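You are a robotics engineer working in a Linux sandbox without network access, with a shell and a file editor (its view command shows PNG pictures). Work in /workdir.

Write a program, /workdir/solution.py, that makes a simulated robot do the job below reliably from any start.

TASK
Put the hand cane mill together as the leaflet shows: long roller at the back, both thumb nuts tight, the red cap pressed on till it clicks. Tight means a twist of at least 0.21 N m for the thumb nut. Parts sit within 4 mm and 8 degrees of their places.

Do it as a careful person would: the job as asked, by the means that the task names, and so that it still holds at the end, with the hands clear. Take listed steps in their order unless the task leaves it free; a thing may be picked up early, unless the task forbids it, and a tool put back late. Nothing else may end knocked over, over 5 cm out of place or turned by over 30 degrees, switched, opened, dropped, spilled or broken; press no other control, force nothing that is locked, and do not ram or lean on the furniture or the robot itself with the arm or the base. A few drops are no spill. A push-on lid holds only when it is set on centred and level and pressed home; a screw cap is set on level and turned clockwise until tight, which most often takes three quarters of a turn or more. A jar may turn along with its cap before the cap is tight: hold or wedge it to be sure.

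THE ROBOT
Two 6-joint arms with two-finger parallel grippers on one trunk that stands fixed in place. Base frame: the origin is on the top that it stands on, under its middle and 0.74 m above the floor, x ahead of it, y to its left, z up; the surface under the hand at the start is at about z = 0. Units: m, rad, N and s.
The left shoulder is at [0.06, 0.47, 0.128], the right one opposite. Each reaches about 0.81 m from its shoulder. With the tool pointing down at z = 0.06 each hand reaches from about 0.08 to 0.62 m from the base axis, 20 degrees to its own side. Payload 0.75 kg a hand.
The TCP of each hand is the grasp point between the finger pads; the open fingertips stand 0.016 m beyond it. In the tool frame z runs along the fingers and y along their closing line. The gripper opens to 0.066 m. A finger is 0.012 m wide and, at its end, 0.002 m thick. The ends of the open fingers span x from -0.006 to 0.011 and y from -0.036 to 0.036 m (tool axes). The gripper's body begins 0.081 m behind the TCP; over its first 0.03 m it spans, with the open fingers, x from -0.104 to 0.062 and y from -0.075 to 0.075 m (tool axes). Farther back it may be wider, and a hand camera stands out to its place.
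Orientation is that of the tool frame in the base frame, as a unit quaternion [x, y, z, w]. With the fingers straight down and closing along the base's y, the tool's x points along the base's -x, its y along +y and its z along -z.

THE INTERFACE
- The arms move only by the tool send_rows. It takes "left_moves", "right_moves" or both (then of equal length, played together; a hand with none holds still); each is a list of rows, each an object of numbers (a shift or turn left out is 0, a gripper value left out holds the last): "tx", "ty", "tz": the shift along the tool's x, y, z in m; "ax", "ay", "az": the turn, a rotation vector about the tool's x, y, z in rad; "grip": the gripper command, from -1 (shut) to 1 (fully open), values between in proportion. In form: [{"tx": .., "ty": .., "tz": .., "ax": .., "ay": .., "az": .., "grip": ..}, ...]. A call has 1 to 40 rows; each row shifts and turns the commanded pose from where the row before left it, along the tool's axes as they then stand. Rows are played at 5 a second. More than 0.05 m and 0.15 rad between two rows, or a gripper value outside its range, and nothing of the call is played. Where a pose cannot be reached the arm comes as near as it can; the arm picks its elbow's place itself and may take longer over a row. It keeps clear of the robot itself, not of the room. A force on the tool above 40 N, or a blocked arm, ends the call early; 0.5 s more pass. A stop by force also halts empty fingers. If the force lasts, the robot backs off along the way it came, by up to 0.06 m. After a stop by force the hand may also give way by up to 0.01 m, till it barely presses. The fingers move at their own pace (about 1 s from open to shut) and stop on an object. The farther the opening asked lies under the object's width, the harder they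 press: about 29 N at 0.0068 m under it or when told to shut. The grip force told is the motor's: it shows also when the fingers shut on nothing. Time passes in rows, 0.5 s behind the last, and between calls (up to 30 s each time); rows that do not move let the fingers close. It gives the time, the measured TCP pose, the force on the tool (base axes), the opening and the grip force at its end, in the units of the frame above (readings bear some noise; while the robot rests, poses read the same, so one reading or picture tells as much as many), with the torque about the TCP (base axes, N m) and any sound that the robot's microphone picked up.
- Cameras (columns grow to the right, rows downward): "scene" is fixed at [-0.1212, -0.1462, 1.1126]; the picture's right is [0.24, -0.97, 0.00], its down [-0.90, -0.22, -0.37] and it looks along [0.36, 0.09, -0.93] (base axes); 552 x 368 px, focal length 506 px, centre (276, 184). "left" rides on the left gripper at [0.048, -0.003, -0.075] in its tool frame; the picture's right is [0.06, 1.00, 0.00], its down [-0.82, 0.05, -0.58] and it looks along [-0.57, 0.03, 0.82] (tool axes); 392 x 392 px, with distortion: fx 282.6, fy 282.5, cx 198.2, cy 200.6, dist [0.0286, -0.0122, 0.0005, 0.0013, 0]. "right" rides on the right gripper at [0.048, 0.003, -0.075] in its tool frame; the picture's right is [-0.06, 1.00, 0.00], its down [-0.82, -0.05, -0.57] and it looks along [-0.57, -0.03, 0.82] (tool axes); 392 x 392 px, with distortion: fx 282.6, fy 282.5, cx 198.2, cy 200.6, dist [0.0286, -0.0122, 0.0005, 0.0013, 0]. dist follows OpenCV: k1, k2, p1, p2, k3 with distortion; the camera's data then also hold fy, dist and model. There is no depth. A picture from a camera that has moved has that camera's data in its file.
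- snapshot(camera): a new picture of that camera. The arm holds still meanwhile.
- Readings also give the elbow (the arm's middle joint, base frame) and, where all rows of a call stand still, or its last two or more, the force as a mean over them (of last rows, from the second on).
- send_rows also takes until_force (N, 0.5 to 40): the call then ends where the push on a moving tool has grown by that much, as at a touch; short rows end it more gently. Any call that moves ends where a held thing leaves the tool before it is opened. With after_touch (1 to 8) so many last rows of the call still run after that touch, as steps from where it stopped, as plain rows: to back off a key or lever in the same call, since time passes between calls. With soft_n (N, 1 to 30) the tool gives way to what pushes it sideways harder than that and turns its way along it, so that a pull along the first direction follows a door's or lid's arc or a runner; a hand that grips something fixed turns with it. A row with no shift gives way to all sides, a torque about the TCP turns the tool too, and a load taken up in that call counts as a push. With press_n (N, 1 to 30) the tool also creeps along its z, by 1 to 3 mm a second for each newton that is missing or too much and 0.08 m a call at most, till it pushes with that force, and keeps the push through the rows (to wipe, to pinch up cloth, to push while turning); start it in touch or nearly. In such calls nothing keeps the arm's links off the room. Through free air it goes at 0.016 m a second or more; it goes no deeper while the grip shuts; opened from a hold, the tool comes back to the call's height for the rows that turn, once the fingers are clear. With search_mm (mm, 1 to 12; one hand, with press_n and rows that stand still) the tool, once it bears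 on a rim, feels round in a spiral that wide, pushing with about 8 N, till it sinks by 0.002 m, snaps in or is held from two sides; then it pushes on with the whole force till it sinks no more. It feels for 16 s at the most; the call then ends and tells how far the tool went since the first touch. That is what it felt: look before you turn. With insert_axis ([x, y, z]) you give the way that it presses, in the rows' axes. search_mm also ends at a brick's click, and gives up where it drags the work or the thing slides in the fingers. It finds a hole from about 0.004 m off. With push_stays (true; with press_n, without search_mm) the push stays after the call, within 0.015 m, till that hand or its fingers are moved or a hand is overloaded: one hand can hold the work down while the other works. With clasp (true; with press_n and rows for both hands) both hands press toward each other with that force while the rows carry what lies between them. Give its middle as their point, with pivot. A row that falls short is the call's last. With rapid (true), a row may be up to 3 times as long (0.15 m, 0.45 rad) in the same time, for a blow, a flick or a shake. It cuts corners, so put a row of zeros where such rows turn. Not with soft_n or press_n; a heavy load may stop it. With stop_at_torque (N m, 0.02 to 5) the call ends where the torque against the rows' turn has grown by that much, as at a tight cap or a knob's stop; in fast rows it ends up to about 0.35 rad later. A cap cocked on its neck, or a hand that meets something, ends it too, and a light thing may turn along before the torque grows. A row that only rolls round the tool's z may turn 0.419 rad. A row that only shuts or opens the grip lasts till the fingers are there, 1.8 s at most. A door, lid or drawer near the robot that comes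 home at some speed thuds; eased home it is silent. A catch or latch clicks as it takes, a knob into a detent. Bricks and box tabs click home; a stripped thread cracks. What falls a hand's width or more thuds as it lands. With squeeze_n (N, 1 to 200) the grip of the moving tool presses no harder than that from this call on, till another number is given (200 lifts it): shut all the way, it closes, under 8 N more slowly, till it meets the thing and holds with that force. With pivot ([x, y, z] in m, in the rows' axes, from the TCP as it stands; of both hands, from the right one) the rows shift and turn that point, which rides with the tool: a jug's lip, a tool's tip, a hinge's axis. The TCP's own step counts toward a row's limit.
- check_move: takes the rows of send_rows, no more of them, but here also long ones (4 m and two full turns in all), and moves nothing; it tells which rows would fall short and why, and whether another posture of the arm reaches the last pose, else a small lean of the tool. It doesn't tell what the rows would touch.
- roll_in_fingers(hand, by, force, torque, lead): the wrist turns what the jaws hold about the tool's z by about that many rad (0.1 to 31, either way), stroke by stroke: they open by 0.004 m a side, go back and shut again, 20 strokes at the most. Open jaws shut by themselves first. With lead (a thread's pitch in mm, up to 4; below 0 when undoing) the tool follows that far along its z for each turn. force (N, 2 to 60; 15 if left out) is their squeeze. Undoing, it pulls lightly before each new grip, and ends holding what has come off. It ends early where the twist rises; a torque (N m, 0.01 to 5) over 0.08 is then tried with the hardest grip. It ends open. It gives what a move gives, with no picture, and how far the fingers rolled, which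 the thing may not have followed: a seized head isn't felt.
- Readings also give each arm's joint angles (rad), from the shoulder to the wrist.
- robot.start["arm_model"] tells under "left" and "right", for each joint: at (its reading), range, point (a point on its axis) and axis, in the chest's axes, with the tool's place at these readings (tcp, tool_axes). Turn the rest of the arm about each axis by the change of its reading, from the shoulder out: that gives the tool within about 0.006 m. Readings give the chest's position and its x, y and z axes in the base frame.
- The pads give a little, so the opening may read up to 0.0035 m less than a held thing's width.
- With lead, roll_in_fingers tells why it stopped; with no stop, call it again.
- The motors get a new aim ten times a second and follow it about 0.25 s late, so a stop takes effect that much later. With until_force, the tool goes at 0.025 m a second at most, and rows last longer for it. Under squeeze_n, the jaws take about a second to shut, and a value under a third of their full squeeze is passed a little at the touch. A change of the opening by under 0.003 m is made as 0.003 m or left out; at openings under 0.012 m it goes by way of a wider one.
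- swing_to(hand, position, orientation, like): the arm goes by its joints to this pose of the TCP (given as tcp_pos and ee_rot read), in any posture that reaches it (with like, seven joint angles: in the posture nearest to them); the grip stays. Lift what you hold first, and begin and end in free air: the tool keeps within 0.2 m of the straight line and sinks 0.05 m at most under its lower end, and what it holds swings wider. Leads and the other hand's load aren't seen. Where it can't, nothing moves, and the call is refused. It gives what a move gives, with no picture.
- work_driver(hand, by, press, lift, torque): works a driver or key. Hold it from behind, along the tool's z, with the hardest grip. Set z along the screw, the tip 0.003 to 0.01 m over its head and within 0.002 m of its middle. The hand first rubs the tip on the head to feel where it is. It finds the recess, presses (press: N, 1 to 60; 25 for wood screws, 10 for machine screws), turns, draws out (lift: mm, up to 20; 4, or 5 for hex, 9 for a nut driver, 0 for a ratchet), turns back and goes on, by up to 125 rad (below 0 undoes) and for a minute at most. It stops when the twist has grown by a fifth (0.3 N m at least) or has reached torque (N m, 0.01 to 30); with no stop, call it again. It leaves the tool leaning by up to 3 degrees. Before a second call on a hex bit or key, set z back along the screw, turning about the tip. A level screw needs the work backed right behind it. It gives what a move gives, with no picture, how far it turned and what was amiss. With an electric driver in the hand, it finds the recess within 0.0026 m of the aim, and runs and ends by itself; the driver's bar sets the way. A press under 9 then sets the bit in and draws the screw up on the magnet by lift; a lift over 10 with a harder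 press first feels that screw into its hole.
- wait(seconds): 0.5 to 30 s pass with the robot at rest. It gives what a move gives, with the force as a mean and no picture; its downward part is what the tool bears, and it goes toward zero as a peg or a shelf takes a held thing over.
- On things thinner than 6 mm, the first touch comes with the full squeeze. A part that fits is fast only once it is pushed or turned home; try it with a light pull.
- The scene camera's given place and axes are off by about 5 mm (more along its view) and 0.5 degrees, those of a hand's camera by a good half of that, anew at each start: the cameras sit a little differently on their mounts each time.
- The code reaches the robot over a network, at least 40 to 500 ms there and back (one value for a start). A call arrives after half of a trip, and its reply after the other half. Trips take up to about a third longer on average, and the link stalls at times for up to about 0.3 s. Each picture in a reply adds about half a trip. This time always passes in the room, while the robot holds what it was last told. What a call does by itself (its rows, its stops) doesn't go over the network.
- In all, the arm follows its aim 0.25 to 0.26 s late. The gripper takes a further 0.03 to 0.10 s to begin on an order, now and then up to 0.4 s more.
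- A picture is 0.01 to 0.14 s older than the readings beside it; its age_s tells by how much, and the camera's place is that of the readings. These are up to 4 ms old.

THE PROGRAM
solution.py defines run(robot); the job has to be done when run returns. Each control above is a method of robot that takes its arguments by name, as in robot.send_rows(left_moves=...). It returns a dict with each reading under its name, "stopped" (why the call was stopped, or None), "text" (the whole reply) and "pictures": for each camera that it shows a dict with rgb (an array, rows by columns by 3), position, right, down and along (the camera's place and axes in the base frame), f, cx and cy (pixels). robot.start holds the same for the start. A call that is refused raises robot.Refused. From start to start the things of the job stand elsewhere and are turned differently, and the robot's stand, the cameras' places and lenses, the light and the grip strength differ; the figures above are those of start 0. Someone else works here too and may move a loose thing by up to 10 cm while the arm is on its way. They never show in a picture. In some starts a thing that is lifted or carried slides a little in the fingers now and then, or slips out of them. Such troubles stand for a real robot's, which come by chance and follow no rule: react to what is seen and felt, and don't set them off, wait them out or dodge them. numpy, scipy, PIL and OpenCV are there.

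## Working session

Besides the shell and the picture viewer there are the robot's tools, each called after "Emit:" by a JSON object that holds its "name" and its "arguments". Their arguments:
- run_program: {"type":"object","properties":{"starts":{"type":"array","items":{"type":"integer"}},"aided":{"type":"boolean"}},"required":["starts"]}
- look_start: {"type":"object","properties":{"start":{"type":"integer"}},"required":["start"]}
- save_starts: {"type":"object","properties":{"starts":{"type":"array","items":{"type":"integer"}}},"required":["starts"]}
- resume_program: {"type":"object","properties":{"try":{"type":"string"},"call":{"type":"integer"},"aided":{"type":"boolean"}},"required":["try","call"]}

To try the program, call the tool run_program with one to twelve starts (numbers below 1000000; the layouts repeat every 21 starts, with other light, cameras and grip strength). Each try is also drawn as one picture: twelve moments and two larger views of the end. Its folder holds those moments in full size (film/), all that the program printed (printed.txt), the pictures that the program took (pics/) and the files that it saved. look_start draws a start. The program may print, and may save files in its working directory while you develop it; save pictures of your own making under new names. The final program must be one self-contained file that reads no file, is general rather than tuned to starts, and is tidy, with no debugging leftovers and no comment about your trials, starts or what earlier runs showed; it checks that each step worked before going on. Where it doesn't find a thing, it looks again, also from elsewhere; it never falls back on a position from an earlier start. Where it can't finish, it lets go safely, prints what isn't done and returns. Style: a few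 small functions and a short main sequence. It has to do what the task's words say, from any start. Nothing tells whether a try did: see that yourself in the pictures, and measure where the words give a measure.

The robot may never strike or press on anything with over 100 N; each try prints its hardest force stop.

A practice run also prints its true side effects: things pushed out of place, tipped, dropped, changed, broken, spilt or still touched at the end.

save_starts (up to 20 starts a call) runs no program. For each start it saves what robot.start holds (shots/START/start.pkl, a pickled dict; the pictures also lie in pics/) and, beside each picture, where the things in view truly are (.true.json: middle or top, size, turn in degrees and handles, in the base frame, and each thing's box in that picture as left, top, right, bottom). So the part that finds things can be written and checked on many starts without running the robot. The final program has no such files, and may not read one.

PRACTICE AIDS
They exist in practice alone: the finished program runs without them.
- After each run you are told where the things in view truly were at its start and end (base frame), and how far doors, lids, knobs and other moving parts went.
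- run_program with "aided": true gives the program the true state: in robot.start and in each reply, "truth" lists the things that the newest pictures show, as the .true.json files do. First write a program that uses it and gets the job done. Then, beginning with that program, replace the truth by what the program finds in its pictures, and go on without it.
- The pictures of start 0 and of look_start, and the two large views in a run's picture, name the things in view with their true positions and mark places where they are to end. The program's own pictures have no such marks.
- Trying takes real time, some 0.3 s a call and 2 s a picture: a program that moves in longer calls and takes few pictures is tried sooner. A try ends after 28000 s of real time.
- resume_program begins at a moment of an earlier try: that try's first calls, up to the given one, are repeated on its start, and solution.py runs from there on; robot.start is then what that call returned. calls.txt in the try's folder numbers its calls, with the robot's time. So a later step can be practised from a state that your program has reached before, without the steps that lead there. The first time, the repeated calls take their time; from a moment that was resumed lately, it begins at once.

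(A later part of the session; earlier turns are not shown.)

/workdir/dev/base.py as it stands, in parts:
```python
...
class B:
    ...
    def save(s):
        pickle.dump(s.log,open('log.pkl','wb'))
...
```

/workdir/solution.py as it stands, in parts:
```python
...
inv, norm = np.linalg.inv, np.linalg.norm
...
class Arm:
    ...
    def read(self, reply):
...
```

Emit:
{"name": "run_program", "arguments": {"starts": [75,76,77,78,79,80,81,82,83,84]}}

```text
start 75: the program ran to its end; ended at 2139 s after 1084 calls; force stops 0; side effects: none; picture: runs/047_start75/film.png
truly, at the start (base frame, m): mill foot middle [0.208, 0.029, 0.061], turned -86.0 degrees; bush middle [0.341, 0.159, 0.011], turned -161.0 degrees; long roller middle [0.532, 0.371, 0.07], turned 20.0 degrees; drive gear middle [0.303, -0.182, 0.012], turned 52.0 degrees; bush middle [0.215, 0.281, 0.011], turned -150.0 degrees; short roller middle [0.411, 0.504, 0.052], turned 128.0 degrees; gear middle [0.457, -0.054, 0.008], turned -122.0 degrees; bush middle [0.491, 0.437, 0.011], turned 105.0 degrees; short roller middle [0.404, 0.238, 0.059], turned -87.0 degrees; gear middle [0.142, -0.327, 0.008], turned -58.0 degrees; spacer middle [0.456, 0.043, 0.034], turned -179.0 degrees; spacer middle [0.349, -0.046, 0.034], turned 53.0 degrees; strainer cup middle [0.109, 0.262, 0.015], turned -22.0 degrees; bearing plate middle [0.405, -0.26, 0.018], turned -79.0 degrees; crank middle [0.218, -0.408, 0.032], turned 81.0 degrees; thumb nut middle [0.226, -0.165, 0.008], turned 51.0 degrees
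truly, at the end (base frame, m): mill foot middle [0.208, 0.029, 0.061], turned -86.0 degrees; drive gear middle [0.239, 0.031, 0.122], turned 94.0 degrees; short roller middle [0.213, 0.069, 0.073], turned 19.0 degrees; gear middle [0.213, 0.069, 0.117], turned -70.0 degrees; short roller middle [0.218, -0.01, 0.073], turned -160.0 degrees; gear middle [0.219, -0.01, 0.117], turned -70.0 degrees; strainer cup middle [0.184, 0.026, 0.031], turned 21.0 degrees; bearing plate middle [0.228, 0.031, 0.103], turned -86.0 degrees; crank middle [0.277, 0.034, 0.164], turned 4.0 degrees; thumb nut middle [0.219, 0.135, 0.115], turned -141.0 degrees; thumb nut middle [0.235, -0.075, 0.115], turned 135.0 degrees; crank cap middle [0.239, 0.031, 0.159], turned -50.0 degrees; roller block middle [0.399, 0.319, 0.013], turned -87.0 degrees; plate rest middle [0.405, -0.26, 0.007], turned -79.0 degrees
Trouble with the bush: the bush is not where it should be.
Trouble with the bush: the bush has shifted too far in the fingers.
The mill is put together.

start 76: the program ran to its end; ended at 2455 s after 1143 calls; force stops 0; side effects: none; picture: runs/047_start76/film.png
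truly, at the start (base frame, m): mill foot middle [0.134, -0.182, 0.061], turned 9.0 degrees; bush middle [0.129, -0.014, 0.011], turned 124.0 degrees; long roller middle [0.522, 0.12, 0.022], turned 92.0 degrees; drive gear middle [0.34, -0.227, 0.012], turned 87.0 degrees; bush middle [0.2, 0.149, 0.011], turned 19.0 degrees; short roller middle [0.469, 0.311, 0.022], turned 177.0 degrees; gear middle [0.248, -0.364, 0.008], turned 100.0 degrees; bush middle [0.25, 0.236, 0.011], turned 120.0 degrees; short roller middle [0.273, 0.085, 0.052], turned -50.0 degrees; spacer middle [0.184, -0.001, 0.034], turned -38.0 degrees; spacer middle [0.117, 0.189, 0.034], turned -78.0 degrees; strainer cup middle [0.083, 0.141, 0.015], turned -13.0 degrees; bearing plate middle [0.373, -0.444, 0.018], turned -105.0 degrees; crank middle [0.183, -0.388, 0.032], turned -90.0 degrees; thumb nut middle [0.109, -0.342, 0.008], turned -103.0 degrees; thumb nut middle [0.027, -0.333, 0.008], turned 13.0 degrees
truly, at the end (base frame, m): mill foot middle [0.134, -0.182, 0.061], turned 9.0 degrees; drive gear middle [0.129, -0.151, 0.122], turned -170.0 degrees; gear middle [0.172, -0.167, 0.117], turned 84.0 degrees; gear middle [0.094, -0.18, 0.117], turned 84.0 degrees; strainer cup middle [0.139, -0.205, 0.031], turned -42.0 degrees; bearing plate middle [0.131, -0.162, 0.103], turned 9.0 degrees; crank middle [0.123, -0.114, 0.164], turned 99.0 degrees; thumb nut middle [0.235, -0.146, 0.115], turned -130.0 degrees; thumb nut middle [0.027, -0.18, 0.115], turned 49.0 degrees; crank cap middle [0.129, -0.15, 0.159], turned -79.0 degrees; plate rest middle [0.373, -0.444, 0.007], turned -105.0 degrees
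Trouble with the long roller: the long roller is not where it should be.
Trouble with the long roller: the long roller is not where it should be.
Trouble with the cap: the cap has shifted too far in the fingers.
Trouble with the cap: the cap is not where it should be.
The mill is put together.

start 77: the program ran to its end; ended at 2616 s after 1182 calls; force stops 0; side effects: none; picture: runs/047_start77/film.png
truly, at the start (base frame, m): mill foot middle [0.246, -0.123, 0.061], turned 90.0 degrees; bush middle [0.389, -0.073, 0.011], turned -75.0 degrees; long roller middle [0.501, 0.166, 0.07], turned 150.0 degrees; drive gear middle [0.286, -0.315, 0.012], turned -90.0 degrees; bush middle [0.507, 0.245, 0.011], turned 71.0 degrees; short roller middle [0.326, 0.298, 0.052], turned -170.0 degrees; gear middle [0.438, -0.183, 0.008], turned -66.0 degrees; bush middle [0.214, 0.069, 0.011], turned -115.0 degrees; short roller middle [0.458, -0.058, 0.052], turned -79.0 degrees; gear middle [0.17, -0.608, 0.008], turned 131.0 degrees; spacer middle [0.397, 0.0, 0.034], turned -136.0 degrees; spacer middle [0.099, 0.014, 0.034], turned -4.0 degrees; strainer cup middle [0.217, 0.326, 0.015], turned -56.0 degrees; bearing plate middle [0.436, -0.447, 0.018], turned -95.0 degrees; crank middle [0.284, -0.479, 0.032], turned -14.0 degrees; thumb nut middle [0.114, -0.233, 0.008], turned 147.0 degrees
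truly, at the end (base frame, m): mill foot middle [0.246, -0.123, 0.061], turned 90.0 degrees; drive gear middle [0.216, -0.123, 0.122], turned -89.0 degrees; gear middle [0.239, -0.083, 0.117], turned -14.0 degrees; gear middle [0.239, -0.163, 0.117], turned -165.0 degrees; strainer cup middle [0.272, -0.124, 0.031], turned -71.0 degrees; bearing plate middle [0.227, -0.124, 0.103], turned 90.0 degrees; crank middle [0.179, -0.123, 0.164], turned -180.0 degrees; thumb nut middle [0.226, -0.018, 0.115], turned 151.0 degrees; thumb nut middle [0.228, -0.228, 0.115], turned 160.0 degrees; crank cap middle [0.216, -0.123, 0.159], turned -119.0 degrees; plate rest middle [0.436, -0.448, 0.007], turned -95.0 degrees
Trouble with the spacer: the fingers do not get round the spacer.
Trouble with the gear: the right arm stopped short.
Trouble with the crank: the crank is not where it should be.
Trouble with the crank: the crank is not where it should be.
Trouble with the crank: the crank left the fingers.
The mill is put together.

start 78: the program ran to its end; ended at 1842 s after 1009 calls; force stops 0; side effects: none; picture: runs/047_start78/film.png
truly, at the start (base frame, m): mill foot middle [0.234, 0.077, 0.061], turned -105.0 degrees; bush middle [0.176, 0.269, 0.011], turned 60.0 degrees; long roller middle [0.501, 0.346, 0.07], turned -22.0 degrees; drive gear middle [0.101, -0.27, 0.012], turned 90.0 degrees; bush middle [0.421, 0.002, 0.011], turned 151.0 degrees; short roller middle [0.343, 0.505, 0.052], turned -121.0 degrees; bush middle [0.446, 0.062, 0.011], turned 76.0 degrees; short roller middle [0.382, 0.225, 0.059], turned -94.0 degrees; gear middle [0.214, -0.477, 0.008], turned 154.0 degrees; spacer middle [0.441, 0.158, 0.034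], turned -140.0 degrees; spacer middle [0.322, 0.419, 0.034], turned 82.0 degrees; strainer cup middle [0.041, 0.264, 0.015], turned 94.0 degrees; bearing plate middle [0.418, -0.298, 0.018], turned -77.0 degrees; crank middle [0.225, -0.238, 0.032], turned 162.0 degrees; thumb nut middle [0.235, -0.133, 0.008], turned -90.0 degrees; thumb nut middle [0.32, -0.168, 0.008], turned -140.0 degrees
truly, at the end (base frame, m): mill foot middle [0.234, 0.077, 0.061], turned -105.0 degrees; drive gear middle [0.264, 0.069, 0.122], turned 75.0 degrees; short roller middle [0.252, 0.114, 0.073], turned -150.0 degrees; gear middle [0.231, 0.037, 0.117], turned 118.0 degrees; short roller middle [0.231, 0.037, 0.073], turned -151.0 degrees; gear middle [0.252, 0.114, 0.117], turned 30.0 degrees; strainer cup middle [0.21, 0.084, 0.031], turned 138.0 degrees; bearing plate middle [0.252, 0.072, 0.103], turned -105.0 degrees; crank middle [0.3, 0.06, 0.164], turned -15.0 degrees; thumb nut middle [0.225, -0.029, 0.115], turned -100.0 degrees; thumb nut middle [0.28, 0.174, 0.115], turned 60.0 degrees; crank cap middle [0.264, 0.069, 0.159], turned 113.0 degrees; roller block middle [0.387, 0.305, 0.013], turned -94.0 degrees; plate rest middle [0.418, -0.298, 0.007], turned -77.0 degrees
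The mill is put together.

start 79: the program ran to its end; ended at 1995 s after 1047 calls; force stops 0; side effects: none; picture: runs/047_start79/film.png
truly, at the start (base frame, m): mill foot middle [0.168, -0.124, 0.061], turned -89.0 degrees; bush middle [0.102, 0.234, 0.011], turned -84.0 degrees; long roller middle [0.503, 0.219, 0.07], turned 16.0 degrees; drive gear middle [0.328, -0.124, 0.012], turned -7.0 degrees; bush middle [0.113, 0.061, 0.011], turned -35.0 degrees; short roller middle [0.476, 0.33, 0.052], turned -110.0 degrees; gear middle [0.411, -0.112, 0.008], turned -173.0 degrees; bush middle [0.179, 0.107, 0.011], turned 137.0 degrees; short roller middle [0.507, 0.152, 0.052], turned 86.0 degrees; gear middle [0.293, -0.595, 0.008], turned 138.0 degrees; spacer middle [0.437, 0.025, 0.034], turned -81.0 degrees; spacer middle [0.307, 0.003, 0.034], turned -67.0 degrees; strainer cup middle [0.296, 0.347, 0.015], turned -155.0 degrees; bearing plate middle [0.403, -0.461, 0.018], turned -90.0 degrees; crank middle [0.016, -0.292, 0.032], turned 1.0 degrees; thumb nut middle [0.386, -0.238, 0.008], turned -70.0 degrees
truly, at the end (base frame, m): mill foot middle [0.168, -0.124, 0.061], turned -89.0 degrees; drive gear middle [0.199, -0.123, 0.122], turned 0.0 degrees; short roller middle [0.175, -0.084, 0.073], turned -164.0 degrees; gear middle [0.175, -0.084, 0.117], turned -73.0 degrees; short roller middle [0.177, -0.164, 0.073], turned 15.0 degrees; gear middle [0.177, -0.164, 0.117], turned -164.0 degrees; strainer cup middle [0.144, -0.125, 0.031], turned -170.0 degrees; bearing plate middle [0.187, -0.124, 0.103], turned -90.0 degrees; crank middle [0.237, -0.123, 0.164], turned 1.0 degrees; thumb nut middle [0.188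, -0.229, 0.115], turned -51.0 degrees; thumb nut middle [0.186, -0.019, 0.115], turned -112.0 degrees; crank cap middle [0.199, -0.124, 0.159], turned 28.0 degrees; plate rest middle [0.403, -0.461, 0.007], turned -90.0 degrees
Trouble with the bush: the bush has shifted too far in the fingers.
The mill is put together.

start 80: the program ran to its end; ended at 2232 s after 1025 calls; force stops 0; side effects: none; picture: runs/047_start80/film.png
truly, at the start (base frame, m): mill foot middle [0.381, 0.024, 0.061], turned 78.0 degrees; bush middle [0.078, 0.178, 0.011], turned -82.0 degrees; long roller middle [0.481, 0.417, 0.07], turned -10.0 degrees; drive gear middle [0.11, -0.213, 0.012], turned -41.0 degrees; bush middle [0.239, -0.003, 0.011], turned -14.0 degrees; short roller middle [0.29, 0.426, 0.052], turned 9.0 degrees; gear middle [0.24, -0.244, 0.008], turned -135.0 degrees; bush middle [0.471, 0.242, 0.011], turned -68.0 degrees; short roller middle [0.517, 0.331, 0.052], turned 44.0 degrees; gear middle [0.182, -0.342, 0.008], turned -132.0 degrees; spacer middle [0.169, 0.118, 0.034], turned -14.0 degrees; spacer middle [0.238, 0.535, 0.034], turned -52.0 degrees; strainer cup middle [0.193, 0.183, 0.015], turned 177.0 degrees; bearing plate middle [0.438, -0.304, 0.018], turned -84.0 degrees; crank middle [0.242, -0.48, 0.032], turned -118.0 degrees; thumb nut middle [0.241, -0.126, 0.008], turned 159.0 degrees
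truly, at the end (base frame, m): mill foot middle [0.381, 0.024, 0.061], turned 78.0 degrees; long roller middle [0.352, 0.031, 0.091], turned -13.0 degrees; drive gear middle [0.352, 0.031, 0.122], turned -12.0 degrees; short roller middle [0.382, 0.065, 0.073], turned -57.0 degrees; gear middle [0.366, -0.013, 0.117], turned -58.0 degrees; short roller middle [0.366, -0.013, 0.073], turned -57.0 degrees; gear middle [0.383, 0.065, 0.117], turned 34.0 degrees; bearing plate middle [0.363, 0.029, 0.103], turned 78.0 degrees; crank middle [0.316, 0.04, 0.164], turned 167.0 degrees; thumb nut middle [0.34, -0.074, 0.115], turned 152.0 degrees; thumb nut middle [0.384, 0.131, 0.115], turned 30.0 degrees; crank cap middle [0.352, 0.031, 0.159], turned 173.0 degrees; roller block middle [0.4, 0.33, 0.013], turned -90.0 degrees; plate rest middle [0.438, -0.304, 0.007], turned -84.0 degrees
The mill is put together.

start 81: the program ran to its end; ended at 2603 s after 1377 calls; force stops 0; side effects: none; picture: runs/047_start81/film.png
truly, at the start (base frame, m): mill foot middle [0.22, 0.06, 0.061], turned 126.0 degrees; bush middle [0.301, -0.129, 0.011], turned -90.0 degrees; long roller middle [0.4, 0.28, 0.077], turned -90.0 degrees; drive gear middle [0.412, -0.149, 0.012], turned -6.0 degrees; bush middle [0.472, 0.451, 0.011], turned 105.0 degrees; short roller middle [0.29, 0.29, 0.052], turned 29.0 degrees; gear middle [0.111, -0.294, 0.008], turned -6.0 degrees; bush middle [0.554, 0.342, 0.011], turned 5.0 degrees; short roller middle [0.524, 0.277, 0.052], turned 156.0 degrees; gear middle [0.192, -0.445, 0.008], turned -102.0 degrees; spacer middle [0.415, -0.002, 0.034], turned -5.0 degrees; spacer middle [0.411, 0.113, 0.034], turned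 127.0 degrees; strainer cup middle [0.069, 0.253, 0.015], turned -141.0 degrees; bearing plate middle [0.415, -0.322, 0.018], turned -94.0 degrees; crank middle [0.269, -0.373, 0.032], turned 12.0 degrees; thumb nut middle [0.32, -0.272, 0.008], turned 136.0 degrees
truly, at the end (base frame, m): mill foot middle [0.22, 0.06, 0.061], turned 126.0 degrees; long roller middle [0.196, 0.042, 0.091], turned -142.0 degrees; drive gear middle [0.196, 0.042, 0.122], turned -54.0 degrees; short roller middle [0.192, 0.088, 0.073], turned 21.0 degrees; gear middle [0.238, 0.024, 0.117], turned -69.0 degrees; short roller middle [0.238, 0.023, 0.073], turned 21.0 degrees; gear middle [0.192, 0.088, 0.117], turned -159.0 degrees; strainer cup middle [0.241, 0.073, 0.031], turned -154.0 degrees; bearing plate middle [0.206, 0.049, 0.103], turned 126.0 degrees; crank middle [0.166, 0.02, 0.163], turned -142.0 degrees; thumb nut middle [0.144, 0.135, 0.115], turned 21.0 degrees; thumb nut middle [0.266, -0.036, 0.115], turned -129.0 degrees; crank cap middle [0.196, 0.042, 0.16], turned 41.0 degrees; plate rest middle [0.415, -0.322, 0.007], turned -94.0 degrees; roller block middle [0.399, 0.28, 0.013], turned -90.0 degrees
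Trouble with the drive gear: the drive gear does not sit in its place.
Trouble with the drive gear: the drive gear does not sit in its place.
Trouble with the drive gear: the drive gear does not go in.
Trouble with the drive gear: the drive gear is not where it should be.
The mill is put together.

start 82: the program ran to its end; ended at 2323 s after 1127 calls; force stops 0; side effects: none; picture: runs/047_start82/film.png
truly, at the start (base frame, m): mill foot middle [0.234, 0.118, 0.061], turned 99.0 degrees; bush middle [0.405, -0.038, 0.011], turned -113.0 degrees; long roller middle [0.547, 0.264, 0.07], turned -42.0 degrees; drive gear middle [0.311, -0.448, 0.012], turned 99.0 degrees; bush middle [0.239, 0.489, 0.011], turned 107.0 degrees; short roller middle [0.273, 0.325, 0.022], turned 88.0 degrees; gear middle [0.229, -0.099, 0.008], turned -136.0 degrees; bush middle [0.396, 0.113, 0.011], turned 148.0 degrees; short roller middle [0.459, 0.195, 0.052], turned 51.0 degrees; gear middle [0.498, -0.315, 0.008], turned 153.0 degrees; spacer middle [0.487, 0.361, 0.034], turned 172.0 degrees; spacer middle [0.45, 0.426, 0.034], turned -17.0 degrees; strainer cup middle [0.105, 0.177, 0.015], turned 141.0 degrees; bearing plate middle [0.39, -0.236, 0.018], turned -76.0 degrees; crank middle [0.187, -0.291, 0.032], turned -87.0 degrees; thumb nut middle [0.217, -0.174, 0.008], turned -129.0 degrees
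truly, at the end (base frame, m): mill foot middle [0.234, 0.119, 0.061], turned 99.0 degrees; long roller middle [0.204, 0.115, 0.091], turned -81.0 degrees; drive gear middle [0.204, 0.115, 0.122], turned 98.0 degrees; short roller middle [0.221, 0.157, 0.073], turned 24.0 degrees; gear middle [0.221, 0.157, 0.117], turned -158.0 degrees; gear middle [0.233, 0.079, 0.117], turned -156.0 degrees; strainer cup middle [0.26, 0.122, 0.031], turned -84.0 degrees; bearing plate middle [0.215, 0.117, 0.103], turned 98.0 degrees; crank middle [0.167, 0.109, 0.164], turned -171.0 degrees; thumb nut middle [0.231, 0.012, 0.115], turned -141.0 degrees; thumb nut middle [0.199, 0.22, 0.115], turned -169.0 degrees; crank cap middle [0.204, 0.114, 0.159], turned -26.0 degrees; roller block middle [0.4, 0.28, 0.013], turned -90.0 degrees; plate rest middle [0.39, -0.236, 0.007], turned -76.0 degrees
The mill is put together.

start 83: the program ran to its end; ended at 1976 s after 1035 calls; force stops 0; side effects: none; picture: runs/047_start83/film.png
truly, at the start (base frame, m): mill foot middle [0.191, -0.131, 0.061], turned 83.0 degrees; bush middle [0.423, -0.167, 0.011], turned -5.0 degrees; long roller middle [0.318, 0.116, 0.07], turned -48.0 degrees; drive gear middle [0.351, -0.113, 0.012], turned -165.0 degrees; bush middle [0.22, 0.059, 0.011], turned -5.0 degrees; short roller middle [0.517, 0.237, 0.052], turned -80.0 degrees; gear middle [0.487, -0.375, 0.008], turned 132.0 degrees; bush middle [0.089, 0.054, 0.011], turned -101.0 degrees; short roller middle [0.346, -0.006, 0.052], turned -86.0 degrees; gear middle [0.251, -0.476, 0.008], turned -28.0 degrees; spacer middle [0.341, -0.206, 0.034], turned -84.0 degrees; spacer middle [0.41, -0.036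, 0.034], turned -34.0 degrees; strainer cup middle [0.076, 0.111, 0.015], turned -19.0 degrees; bearing plate middle [0.361, -0.359, 0.018], turned -95.0 degrees; crank middle [0.125, -0.638, 0.032], turned 49.0 degrees; thumb nut middle [0.23, -0.35, 0.008], turned -101.0 degrees
truly, at the end (base frame, m): mill foot middle [0.191, -0.131, 0.061], turned 83.0 degrees; drive gear middle [0.161, -0.127, 0.122], turned -97.0 degrees; gear middle [0.179, -0.169, 0.117], turned -111.0 degrees; short roller middle [0.179, -0.169, 0.073], turned -111.0 degrees; gear middle [0.188, -0.09, 0.117], turned 8.0 degrees; strainer cup middle [0.216, -0.132, 0.031], turned -108.0 degrees; bearing plate middle [0.173, -0.128, 0.103], turned 83.0 degrees; crank middle [0.124, -0.122, 0.164], turned 173.0 degrees; thumb nut middle [0.184, -0.024, 0.115], turned -64.0 degrees; thumb nut middle [0.16, -0.233, 0.115], turned -139.0 degrees; crank cap middle [0.161, -0.127, 0.159], turned 73.0 degrees; plate rest middle [0.361, -0.359, 0.007], turned -95.0 degrees
Trouble with the bush: the bush is not where it should be.
Trouble with the long roller: the fingers are not on the flats of the roller.
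The mill is put together.

start 84: the program ran to its end; ended at 2027 s after 1069 calls; force stops 0; side effects: none; picture: runs/047_start84/film.png
truly, at the start (base frame, m): mill foot middle [0.211, -0.147, 0.061], turned -79.0 degrees; bush middle [0.204, 0.373, 0.011], turned -154.0 degrees; long roller middle [0.32, 0.213, 0.07], turned -108.0 degrees; drive gear middle [0.188, -0.615, 0.012], turned 131.0 degrees; bush middle [0.341, 0.033, 0.011], turned -166.0 degrees; short roller middle [0.407, 0.332, 0.052], turned -135.0 degrees; gear middle [0.41, -0.113, 0.008], turned -144.0 degrees; bush middle [0.213, 0.056, 0.011], turned -115.0 degrees; short roller middle [0.428, -0.056, 0.022], turned 0.0 degrees; gear middle [0.274, -0.5, 0.008], turned 49.0 degrees; spacer middle [0.191, 0.113, 0.034], turned 53.0 degrees; spacer middle [0.495, -0.164, 0.034], turned -107.0 degrees; strainer cup middle [0.305, 0.145, 0.015], turned 32.0 degrees; bearing plate middle [0.383, -0.403, 0.018], turned -81.0 degrees; crank middle [0.478, -0.345, 0.032], turned 88.0 degrees; thumb nut middle [0.166, -0.34, 0.008], turned 121.0 degrees
truly, at the end (base frame, m): mill foot middle [0.211, -0.147, 0.061], turned -79.0 degrees; drive gear middle [0.241, -0.141, 0.122], turned -79.0 degrees; short roller middle [0.211, -0.107, 0.073], turned -154.0 degrees; gear middle [0.211, -0.107, 0.117], turned -154.0 degrees; short roller middle [0.226, -0.184, 0.073], turned -33.0 degrees; gear middle [0.226, -0.185, 0.117], turned 146.0 degrees; strainer cup middle [0.187, -0.15, 0.031], turned 1.0 degrees; bearing plate middle [0.23, -0.144, 0.103], turned -79.0 degrees; crank middle [0.277, -0.135, 0.164], turned 11.0 degrees; thumb nut middle [0.21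, -0.04, 0.115], turned 160.0 degrees; thumb nut middle [0.249, -0.246, 0.115], turned 140.0 degrees; crank cap middle [0.241, -0.142, 0.159], turned 136.0 degrees; plate rest middle [0.383, -0.403, 0.007], turned -81.0 degrees
Trouble with the bush: the bush is not where it should be.
The mill is put together.
```

```bash
cd /workdir; cmp solution.py /tmp/built_047.py && echo same; ls runs/047_start75 runs/047_start75/film; for s in 75 76 77 78 79 80 81 82 83 84; do echo == $s; wc -l runs/047_start$s/calls.txt; done; head -5 runs/047_start75/calls.txt | cut -c1-300; grep -n -i "click\|roll_in\|thud\|crack" runs/047_start75/calls.txt | cut -c1-300 | tail -20; sed -n 1,150p src/k_job.py
```

```text
same
runs/047_start75:
calls.txt
film
film.png
pics
printed.txt
solution.py

runs/047_start75/film:
00_0s.png
01_55s.png
02_100s.png
03_186s.png
04_346s.png
05_532s.png
06_742s.png
07_1014s.png
08_1256s.png
09_1552s.png
10_1817s.png
11_2139s.png
== 75
1084 runs/047_start75/calls.txt
== 76
1143 runs/047_start76/calls.txt
== 77
1182 runs/047_start77/calls.txt
== 78
1009 runs/047_start78/calls.txt
== 79
1047 runs/047_start79/calls.txt
== 80
1025 runs/047_start80/calls.txt
== 81
1377 runs/047_start81/calls.txt
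== 82
1127 runs/047_start82/calls.txt
== 83
1035 runs/047_start83/calls.txt
== 84
1069 runs/047_start84/calls.txt
1 0.1 s snapshot
2 1.1 s swing_to
3 1.2 s snapshot
4 2.2 s swing_to
5 5.7 s send_rows


# ---------------------------------------------------------------- putting parts on

THREAD_PITCH = 1.25
FREE_RUN = 31
TIGHT = 0.36
JOURNALS = 10.6
ROCKS = [(0, 0), (-3, 1), (-3, -1), (3, 1), (3, -1), (0, 1.5), (0, -1.5)]


def leave(bench, arm, place, proud=0):
    """Lets the load go, and checks that it sits in its place, or at most so much over it."""
    thing = let_go(arm)
    view = arm.look()
    check_mill(bench, arm, view, 10)
    seat = above(bench.foot.pose @ place, proud / 2)
    found = refit(view, thing.shape, seat, 8, (1.5, 1.5, 2 + proud / 2, .02, .02, .06), bench.standing(thing))
    thing.pose, miss = found.pose, gap(seat, found.pose)
    log('RESULT', thing.name, round(found.quality, 2), miss / UNITS, tr(thing.name))
    if found.quality < 0.25 or norm(miss[:3]) > 3.5 + proud / 2 or norm(miss[3:5]) > (5 + proud) * DEG:
        raise Trouble('the %s does not sit in its place' % thing.name)
    return thing


def slip_on(bench, arm, place, ledges):
    insert(bench, arm, place, ledges)
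    return leave(bench, arm, place)


def rock_on(bench, arm, place, ledges):
    """Lowers the plate over the studs; where it catches on the three journals, tilts it to meet them one by one."""
    insert(bench, arm, place, ledges, depth=JOURNALS + 5)
    for rock in ROCKS * 3:
        seat = bench.foot.pose @ place
        low, high = np.sort(apply(inv(seat) @ arm.load, [(x, 0, 0) for x, _ in STUDS])[:, 2])
        if high < 4:
            return leave(bench, arm, place)
        log('ROCK', rock, round(low, 1), round(high, 1), tr('short roller'), tr('long roller'))
        seat, height = (seat @ frame(turn=np.radians([*rock, 0])), JOURNALS + 4) if low > 4 else (seat, min(high, JOURNALS + 4))
        hover(arm, frame((*astray(arm, seat)[:2], height)) @ seat)
        lower(arm, seat, [JOURNALS, 6], 1.8)
        watch(bench, arm, place)
    raise Trouble('the plate does not go down')


def wrist_range(bench, arm):
    """The wrist's angles between which the hand can roll where it is."""
    obstacles = bench.obstacles(arm)

    def free(angle):
        angles = np.r_[arm.joints[:5], angle]
        return clearance(arm.bodies(angles, opening(arm.held, 11))[:1], obstacles) > 2 and arm.base_room(angles) > 0

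    return [[arm.angles[5], *itertools.takewhile(free, np.linspace(arm.angles[5], end, 30))][-1] for end in (-2.75, 2.75)]


def grip_anew(arm, axis, angle, squeeze=8):
    """Lets the nut go, brings the tool back onto its axis and the wrist to an angle, and holds the nut again."""
    arm.grip(opening(arm.held, 11))
    arm.send([axis @ spin(yaw_of(inv(axis) @ arm.aim))])
    arm.roll(angle - arm.angles[5], 0.41)
    arm.grip(opening(arm.held, -squeeze))
    if arm.width < opening(arm.held, -3.6):
        raise Trouble('the nut left the fingers')


def tighten(arm):
    """Turns on in small steps till the twist is well over what is asked for; False if it stays low."""
    arm.grip(0)
    twists, width = [], arm.width
    while len(twists) < 14 and max(twists, default=0) < TIGHT and arm.width > width - 2:
        arm.roll(0.05, 0.1)
        twists.append(arm.twist)
    log('TIGHTEN', np.array(twists), width, arm.width)
    return np.mean(sorted(twists)[-2:]) > TIGHT - 0.07


def screw_on(bench, arm, place, ledges):
    """Sets a nut on its stud, runs it down in strokes of the wrist, slowly toward the end, and tightens it."""
    insert(bench, arm, place, ledges, depth=11.5)
    (first, last), turned = wrist_range(bench, arm), 0
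    log('RANGE', first, last)
    arm.rezero()
    axis = arm.aim @ frame((0, 0, 3))
    arm.send([axis])
    while turned < 2 * FREE_RUN and last - first > 1:
        before, (most, step) = arm.angles[5], (FREE_RUN - turned, 0.41) if turned < FREE_RUN - 1 else (3.8, 0.1)
        free = arm.roll(min(last - before, most), step, stop_at_torque=0.15)
        stroke = arm.angles[5] - before
        turned, axis = turned + stroke, axis @ frame((0, 0, stroke * THREAD_PITCH / (2 * np.pi)))
        log('  stroke', round(turned, 1), free, arm.twist, arm.force, (arm.pose - bench.foot.pose @ place)[:3, 3], arm.width, tr('nut'))
        grip_anew(arm, axis, first, 4 if turned < FREE_RUN - 1 else 8)
        if free and turned < FREE_RUN + 12:
            continue
        if tighten(arm):
            break
        grip_anew(arm, axis, first)
    else:
        let_go(arm)
        raise Lost('a nut does not get tight')
    if turned < FREE_RUN / 2:
        print('A nut is tight before it is down on the plate.')
    return let_go(arm)


def plan_press(bench, thing, top):
    """The handiest arm and tool pose for putting the ends of the shut fingers on a point of a thing."""
    obstacles = bench.standing(thing) + FIXTURES
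    poses = [frame(top) @ tool_axes(heading * DEG, lean) @ frame((-3.2 - 4 * np.sign(lean), 0, -FINGER[0][4]))
             for heading in range(0, 360, 15) for lean in LEANS]
    return min(itertools.product(bench.arms, poses), key=lambda pair: effort(pair[0], [pair[1]], 22, 0, obstacles))


def press_on(bench, arm, place, ledges):
    """Sets the cap on its pin, and presses on it with shut fingers till it clicks."""
    clicks = sum(arm.clicks for arm in bench.arms)
    insert(bench, arm, place, ledges, depth=6.5)
    cap = leave(bench, arm, place, proud=5)
    arm, pose = plan_press(bench, cap, apply(bench.foot.pose @ place, (0, 0, cap.shape.height + 2)))
    touch = inv(bench.foot.pose) @ pose
    bench.park(bench.other(arm))
    arm.grip(0)
    bench.travel(arm, above(pose, 20))
    for newtons in (18, 24, 28, 30):
        check_mill(bench, arm, arm.look(), 20)
        arm.move(above(bench.foot.pose @ touch, 9), 4)
        arm.move(bench.foot.pose @ touch, 2, free=False)
        arm.press(newtons)
        arm.move(above(arm.pose, 22), 4, free=False)
        log('  cap', tr('cap'))
        if sum(arm.clicks for arm in bench.arms) > clicks:
            return cap
    raise Trouble('the cap does not click')


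# ---------------------------------------------------------------- the job

# Where a kind of part goes on the foot, the heights over that at which it may catch, its turns, and how it is put on.
Step = namedtuple('Step', 'name spots height ledges turns put', defaults=(None, slip_on))
STEPS = [Step('cup', [CUP_SEAT], 16, [14]),
         Step('bush', BEARINGS, 16.5, [13.5]),
         Step('short roller', BEARINGS[1:], 21, [57.4, 18], range(15, 360, 30)),
         Step('long roller', BEARINGS[:1], 21, [57.4, 18], range(0, 360, 90)),
         Step('spacer', STUDS, 30, [91]),
         Step('plate', [(0, PLATE_Y)], 99, [62, 50.5, 26, 22], [0], rock_on),
         Step('nut', STUDS, 107, [14], put=screw_on),
         Step('drive gear', BEARINGS[:1], 109.7, [51.3, 39.8], range(0, 360, 90)),
         Step('gear', BEARINGS[1:], 109.7, [15.3], range(15, 360, 30)),
         Step('crank', BEARINGS[:1], 133.7, [27.3, 15.8], [0]),
```

View /workdir/runs/047_start77/film.png

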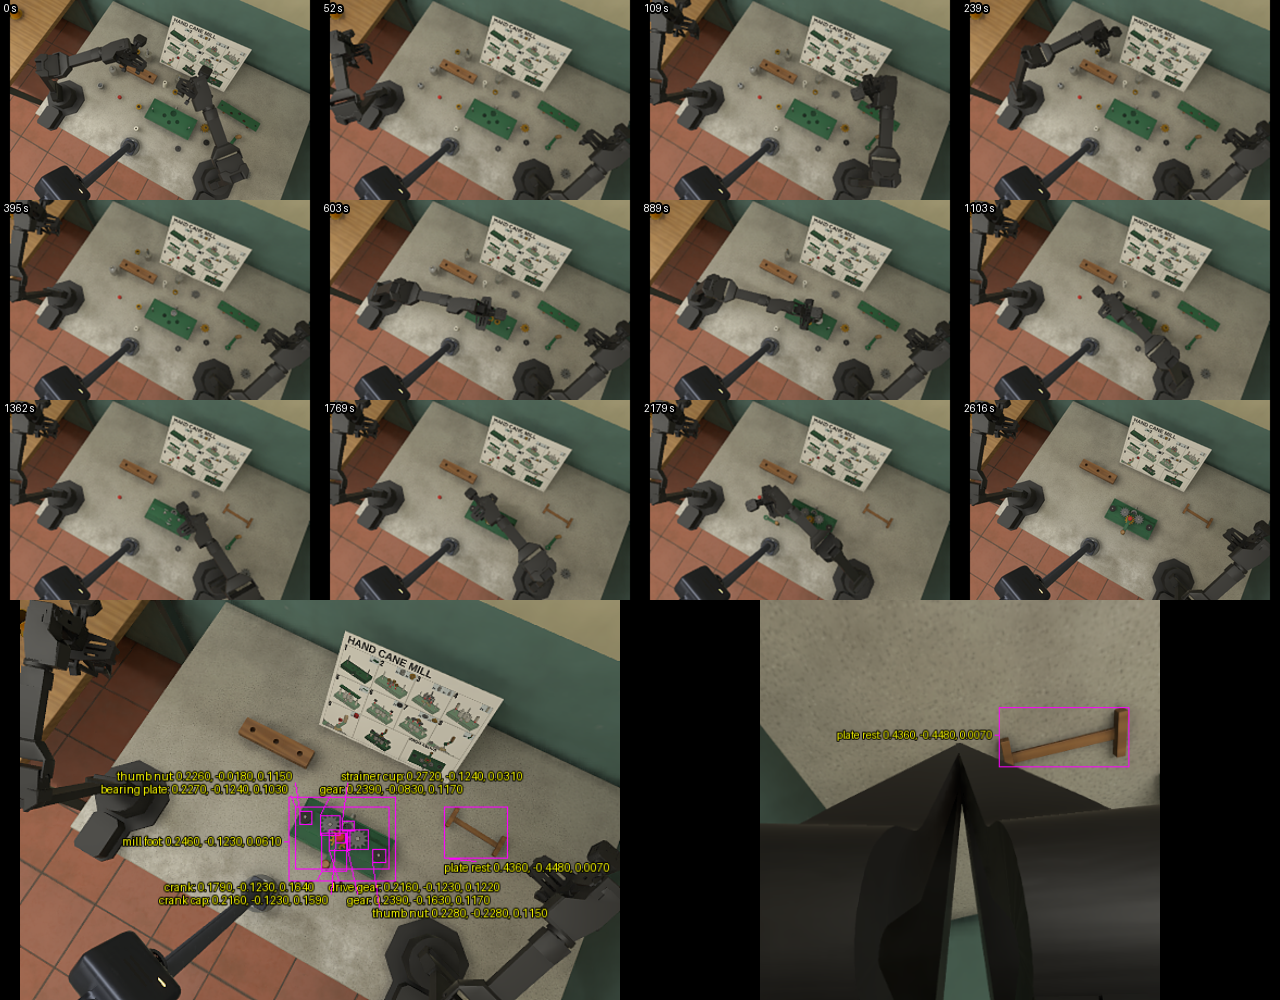

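```bash
cd /workdir; python3 - <<'EOF'
import glob
from PIL import Image, ImageDraw
ims=[]
for s in range(75,85):
    f=sorted(glob.glob(f'runs/047_start{s}/film/*.png'))[-1]
    im=Image.open(f).convert('RGB'); ImageDraw.Draw(im).text((4,16),f'start {s}',fill=(255,255,0)); ims.append(im)
print(ims[0].size)
w,h=ims[0].size
for k,(a,b) in enumerate(((0,6),(6,10))):
    sub=ims[a:b]; M=Image.new('RGB',(w*2,h*((len(sub)+1)//2)))
    for i,im in enumerate(sub): M.paste(im,((i%2)*w,(i//2)*h))
    M.save(f'/tmp/ends_{k}.png'); print(M.size)
EOF
grep -n "^BEARINGS\|^STUDS\|^CUP_SEAT\|^PLATE_Y" src/*.py; grep -n "def twist" -A8 src/e_arm.py; grep -n "clicks" src/e_arm.py; ls runs/047_start75/pics | head -5;  ls runs/047_start75/pics | wc -l
```

```text
(640, 400)
(1280, 1200)
(1280, 800)
src/c_parts.py:6:BEARINGS = [(0, 22.6), (-39.85, -0.45), (39.85, -0.45)]
src/c_parts.py:7:STUDS = [(-105.3, 11.25), (105.3, 11.25)]
src/c_parts.py:8:CUP_SEAT = (0, -33)
src/c_parts.py:9:PLATE_Y = 11.4
25:        self.zero, self.shift, self.way, self.clicks = np.zeros(6), np.zeros(3), np.ones(6), 0
101:        self.clicks += any(sound in str(reply.get('heard')) for sound in ('click', 'snap'))
000_left.json
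000_left.png
000_right.json
000_right.png
000_scene.json
444
```

View /tmp/ends_0.png

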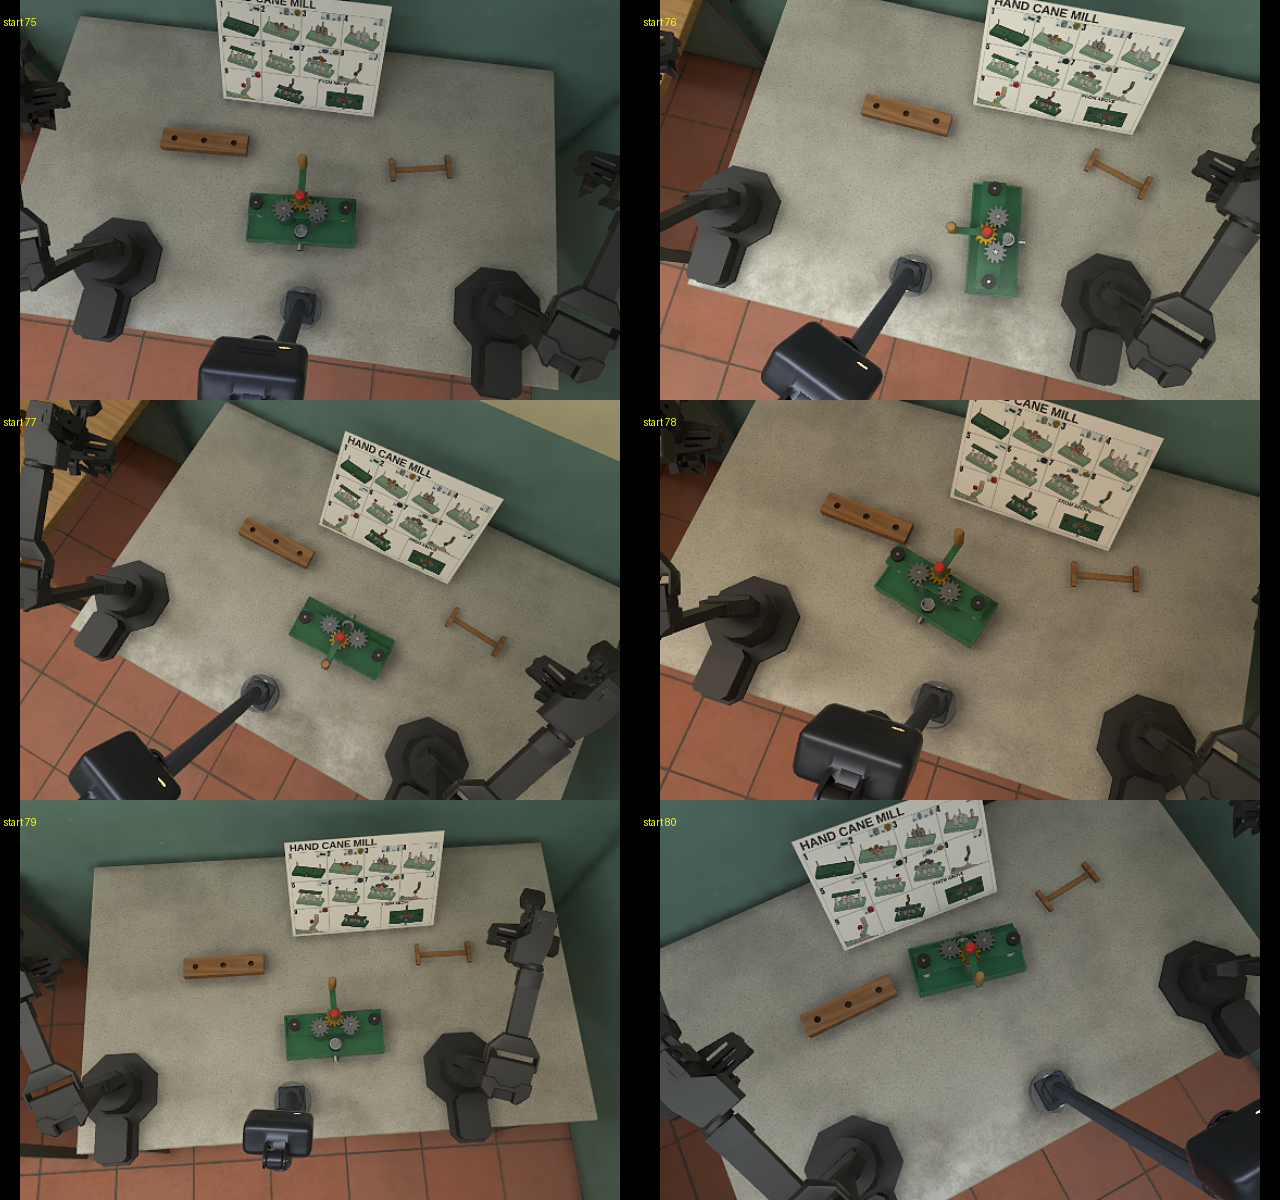

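View /tmp/ends_1.png

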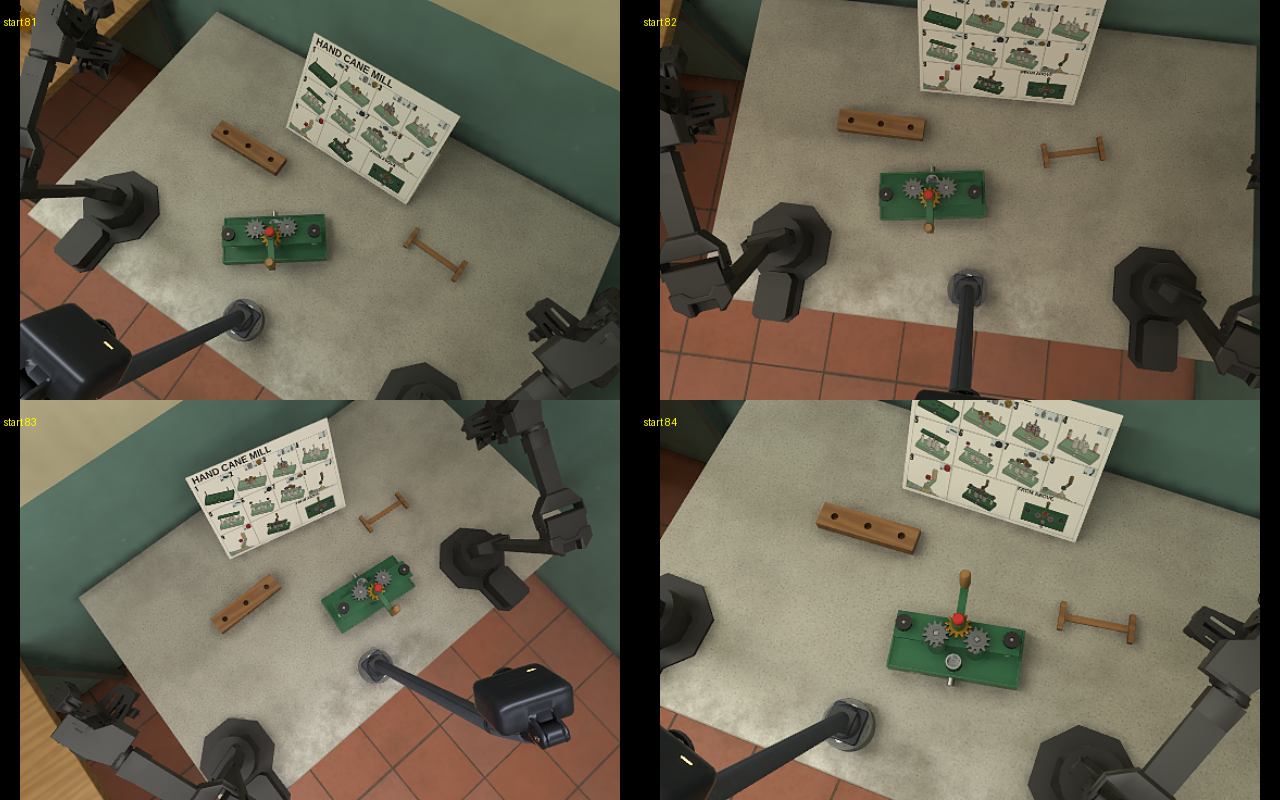

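```bash
cd /workdir; python3 - <<'EOF'
import numpy as np
# true end positions (mm) as given in the run's reply: foot (x, y, turn), then parts
D={75:((208,29,-86),dict(cup=[(184,26,31)],drive=[(239,31,122)],gear=[(213,69,117),(219,-10,117)],plate=[(228,31,103)],nut=[(219,135,115),(235,-75,115)],cap=[(239,31,159)])),
76:((134,-182,9),dict(cup=[(139,-205,31)],drive=[(129,-151,122)],gear=[(172,-167,117),(94,-180,117)],plate=[(131,-162,103)],nut=[(235,-146,115),(27,-180,115)],cap=[(129,-150,159)])),
77:((246,-123,90),dict(cup=[(272,-124,31)],drive=[(216,-123,122)],gear=[(239,-83,117),(239,-163,117)],plate=[(227,-124,103)],nut=[(226,-18,115),(228,-228,115)],cap=[(216,-123,159)])),
78:((234,77,-105),dict(cup=[(210,84,31)],drive=[(264,69,122)],gear=[(231,37,117),(252,114,117)],plate=[(252,72,103)],nut=[(225,-29,115),(280,174,115)],cap=[(264,69,159)])),
79:((168,-124,-89),dict(cup=[(144,-125,31)],drive=[(199,-123,122)],gear=[(175,-84,117),(177,-164,117)],plate=[(187,-124,103)],nut=[(188,-229,115),(186,-19,115)],cap=[(199,-124,159)])),
80:((381,24,78),dict(drive=[(352,31,122)],gear=[(366,-13,117),(383,65,117)],plate=[(363,29,103)],nut=[(340,-74,115),(384,131,115)],cap=[(352,31,159)])),
81:((220,60,126),dict(cup=[(241,73,31)],drive=[(196,42,122)],gear=[(238,24,117),(192,88,117)],plate=[(206,49,103)],nut=[(144,135,115),(266,-36,115)],cap=[(196,42,160)])),
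82:((234,119,99),dict(cup=[(260,122,31)],drive=[(204,115,122)],gear=[(221,157,117),(233,79,117)],plate=[(215,117,103)],nut=[(231,12,115),(199,220,115)],cap=[(204,114,159)])),
83:((191,-131,83),dict(cup=[(216,-132,31)],drive=[(161,-127,122)],gear=[(179,-169,117),(188,-90,117)],plate=[(173,-128,103)],nut=[(184,-24,115),(160,-233,115)],cap=[(161,-127,159)])),
84:((211,-147,-79),dict(cup=[(187,-150,31)],drive=[(241,-141,122)],gear=[(211,-107,117),(226,-185,117)],plate=[(230,-144,103)],nut=[(210,-40,115),(249,-246,115)],cap=[(241,-142,159)]))}
o=7.75  # the foot's reported middle (spout included) lies this far in front of the model's origin
S=dict(cup=[(0,-33,31)],drive=[(0,22.6,122)],cap=[(0,22.6,159)],gear=[(-39.85,-.45,117),(39.85,-.45,117)],plate=[(0,11.4,103)],nut=[(-105.3,11.25,115),(105.3,11.25,115)])
for s,((x,y,t),P) in D.items():
    c,n=np.cos(np.radians(t)),np.sin(np.radians(t)); w={}
    for k,L in P.items():
        w[k]=max(min(np.linalg.norm(np.array([c*(p[0]-x)+n*(p[1]-y),-n*(p[0]-x)+c*(p[1]-y)-o,p[2]])-q) for q in S[k]) for p in L)
    print(s,{k:round(float(v),1) for k,v in w.items()})
EOF
echo; grep -n "^import\|^from" solution.py; grep -n -i "open(\|pickle\|np\.load\|imread\|truth\|TODO\|debug\|start [0-9]\|trial\|earlier run" solution.py; grep -n "print(" solution.py; sed -n 1,14p solution.py
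python3 - <<'EOF'
import ast,re
s=open('/workdir/solution.py').read(); t=ast.parse(s)
names=[n.name for n in ast.walk(t) if isinstance(n,(ast.FunctionDef,ast.ClassDef))]
print('unused:',[n for n in names if len(re.findall(r'\b'+n+r'\b',s))<2 and not n.startswith('__')])
EOF
for s in 76 77 81; do echo == $s; ls runs/047_start$s/pics/*.png | wc -l; ls runs/047_start$s/pics/*.png | tail -3; done; tail -3 runs/047_start77/calls.txt
```

```text
75 {'cup': 1.7, 'drive': 0.7, 'gear': 1.0, 'plate': 1.1, 'nut': 0.8, 'cap': 0.7}
76 {'cup': 2.2, 'drive': 1.1, 'gear': 1.6, 'plate': 1.1, 'nut': 0.8, 'cap': 2.0}
77 {'cup': 1.2, 'drive': 0.4, 'gear': 0.3, 'plate': 1.0, 'nut': 1.0, 'cap': 0.4}
78 {'cup': 0.6, 'drive': 0.7, 'gear': 0.7, 'plate': 0.5, 'nut': 0.6, 'cap': 0.7}
79 {'cup': 1.4, 'drive': 0.8, 'gear': 1.0, 'plate': 0.4, 'nut': 1.0, 'cap': 0.8}
80 {'drive': 1.0, 'gear': 1.0, 'plate': 1.3, 'nut': 1.2, 'cap': 1.0}
81 {'cup': 1.9, 'drive': 0.6, 'gear': 1.3, 'plate': 1.5, 'nut': 1.6, 'cap': 1.2}
82 {'cup': 1.4, 'drive': 0.7, 'gear': 0.5, 'plate': 1.0, 'nut': 0.7, 'cap': 0.3}
83 {'cup': 2.1, 'drive': 0.3, 'gear': 0.8, 'plate': 1.2, 'nut': 1.0, 'cap': 0.3}
84 {'cup': 2.0, 'drive': 0.3, 'gear': 0.7, 'plate': 0.7, 'nut': 1.0, 'cap': 0.8}

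2:import copy
3:import itertools
4:from collections import namedtuple
5:from contextlib import contextmanager, suppress
6:from functools import cached_property, lru_cache, partial
8:import cv2
9:import numpy as np
10:from scipy.optimize import least_squares, linear_sum_assignment
11:from scipy.spatial import ConvexHull
12:from scipy.spatial.transform import Rotation
1857:        print('A nut is tight before it is down on the plate.')
1975:            print('Trouble with the %s: %s.' % (step.name, trouble))
2010:        print('The mill is put together.')
2012:        print('Stopped: %s. Not done: %s.' % (trouble, ', '.join(step.name for step in steps)))
"""Puts the hand cane mill together. Lengths are in mm, angles in rad, poses are 4 x 4 matrices."""
import copy
import itertools
from collections import namedtuple
from contextlib import contextmanager, suppress
from functools import cached_property, lru_cache, partial

import cv2
import numpy as np
from scipy.optimize import least_squares, linear_sum_assignment
from scipy.spatial import ConvexHull
from scipy.spatial.transform import Rotation

DEG = np.pi / 180
unused: []
== 76
245
runs/047_start76/pics/991_right.png
runs/047_start76/pics/995_right.png
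runs/047_start76/pics/998_right.png
== 77
261
runs/047_start77/pics/991_right.png
runs/047_start77/pics/994_right.png
runs/047_start77/pics/998_right.png
== 81
257
runs/047_start81/pics/967_left.png
runs/047_start81/pics/981_left.png
runs/047_start81/pics/985_left.png
1180 2606.5 s swing_to
1181 2609.6 s send_rows
1182 2615.4 s send_rows
```

```bash
cd /workdir; python3 - <<'EOF'
import glob,os
from PIL import Image, ImageDraw
def sheet(s,n,out,skip=0):
    fs=sorted(glob.glob(f'runs/047_start{s}/pics/*.png'),key=lambda f:(int(os.path.basename(f).split('_')[0]),f))
    fs=fs[-n-skip:len(fs)-skip]; W=8; M=Image.new('RGB',(W*200,200*((len(fs)+W-1)//W)))
    for i,f in enumerate(fs):
        im=Image.open(f).convert('RGB').resize((200,200)); ImageDraw.Draw(im).text((2,2),os.path.basename(f)[:-4],fill=(255,255,0)); M.paste(im,((i%W)*200,(i//W)*200))
    M.save(out)
sheet(77,48,'/tmp/s77.png'); sheet(76,40,'/tmp/s76.png'); sheet(81,56,'/tmp/s81.png',26)
EOF
```

```text
(no output)
```

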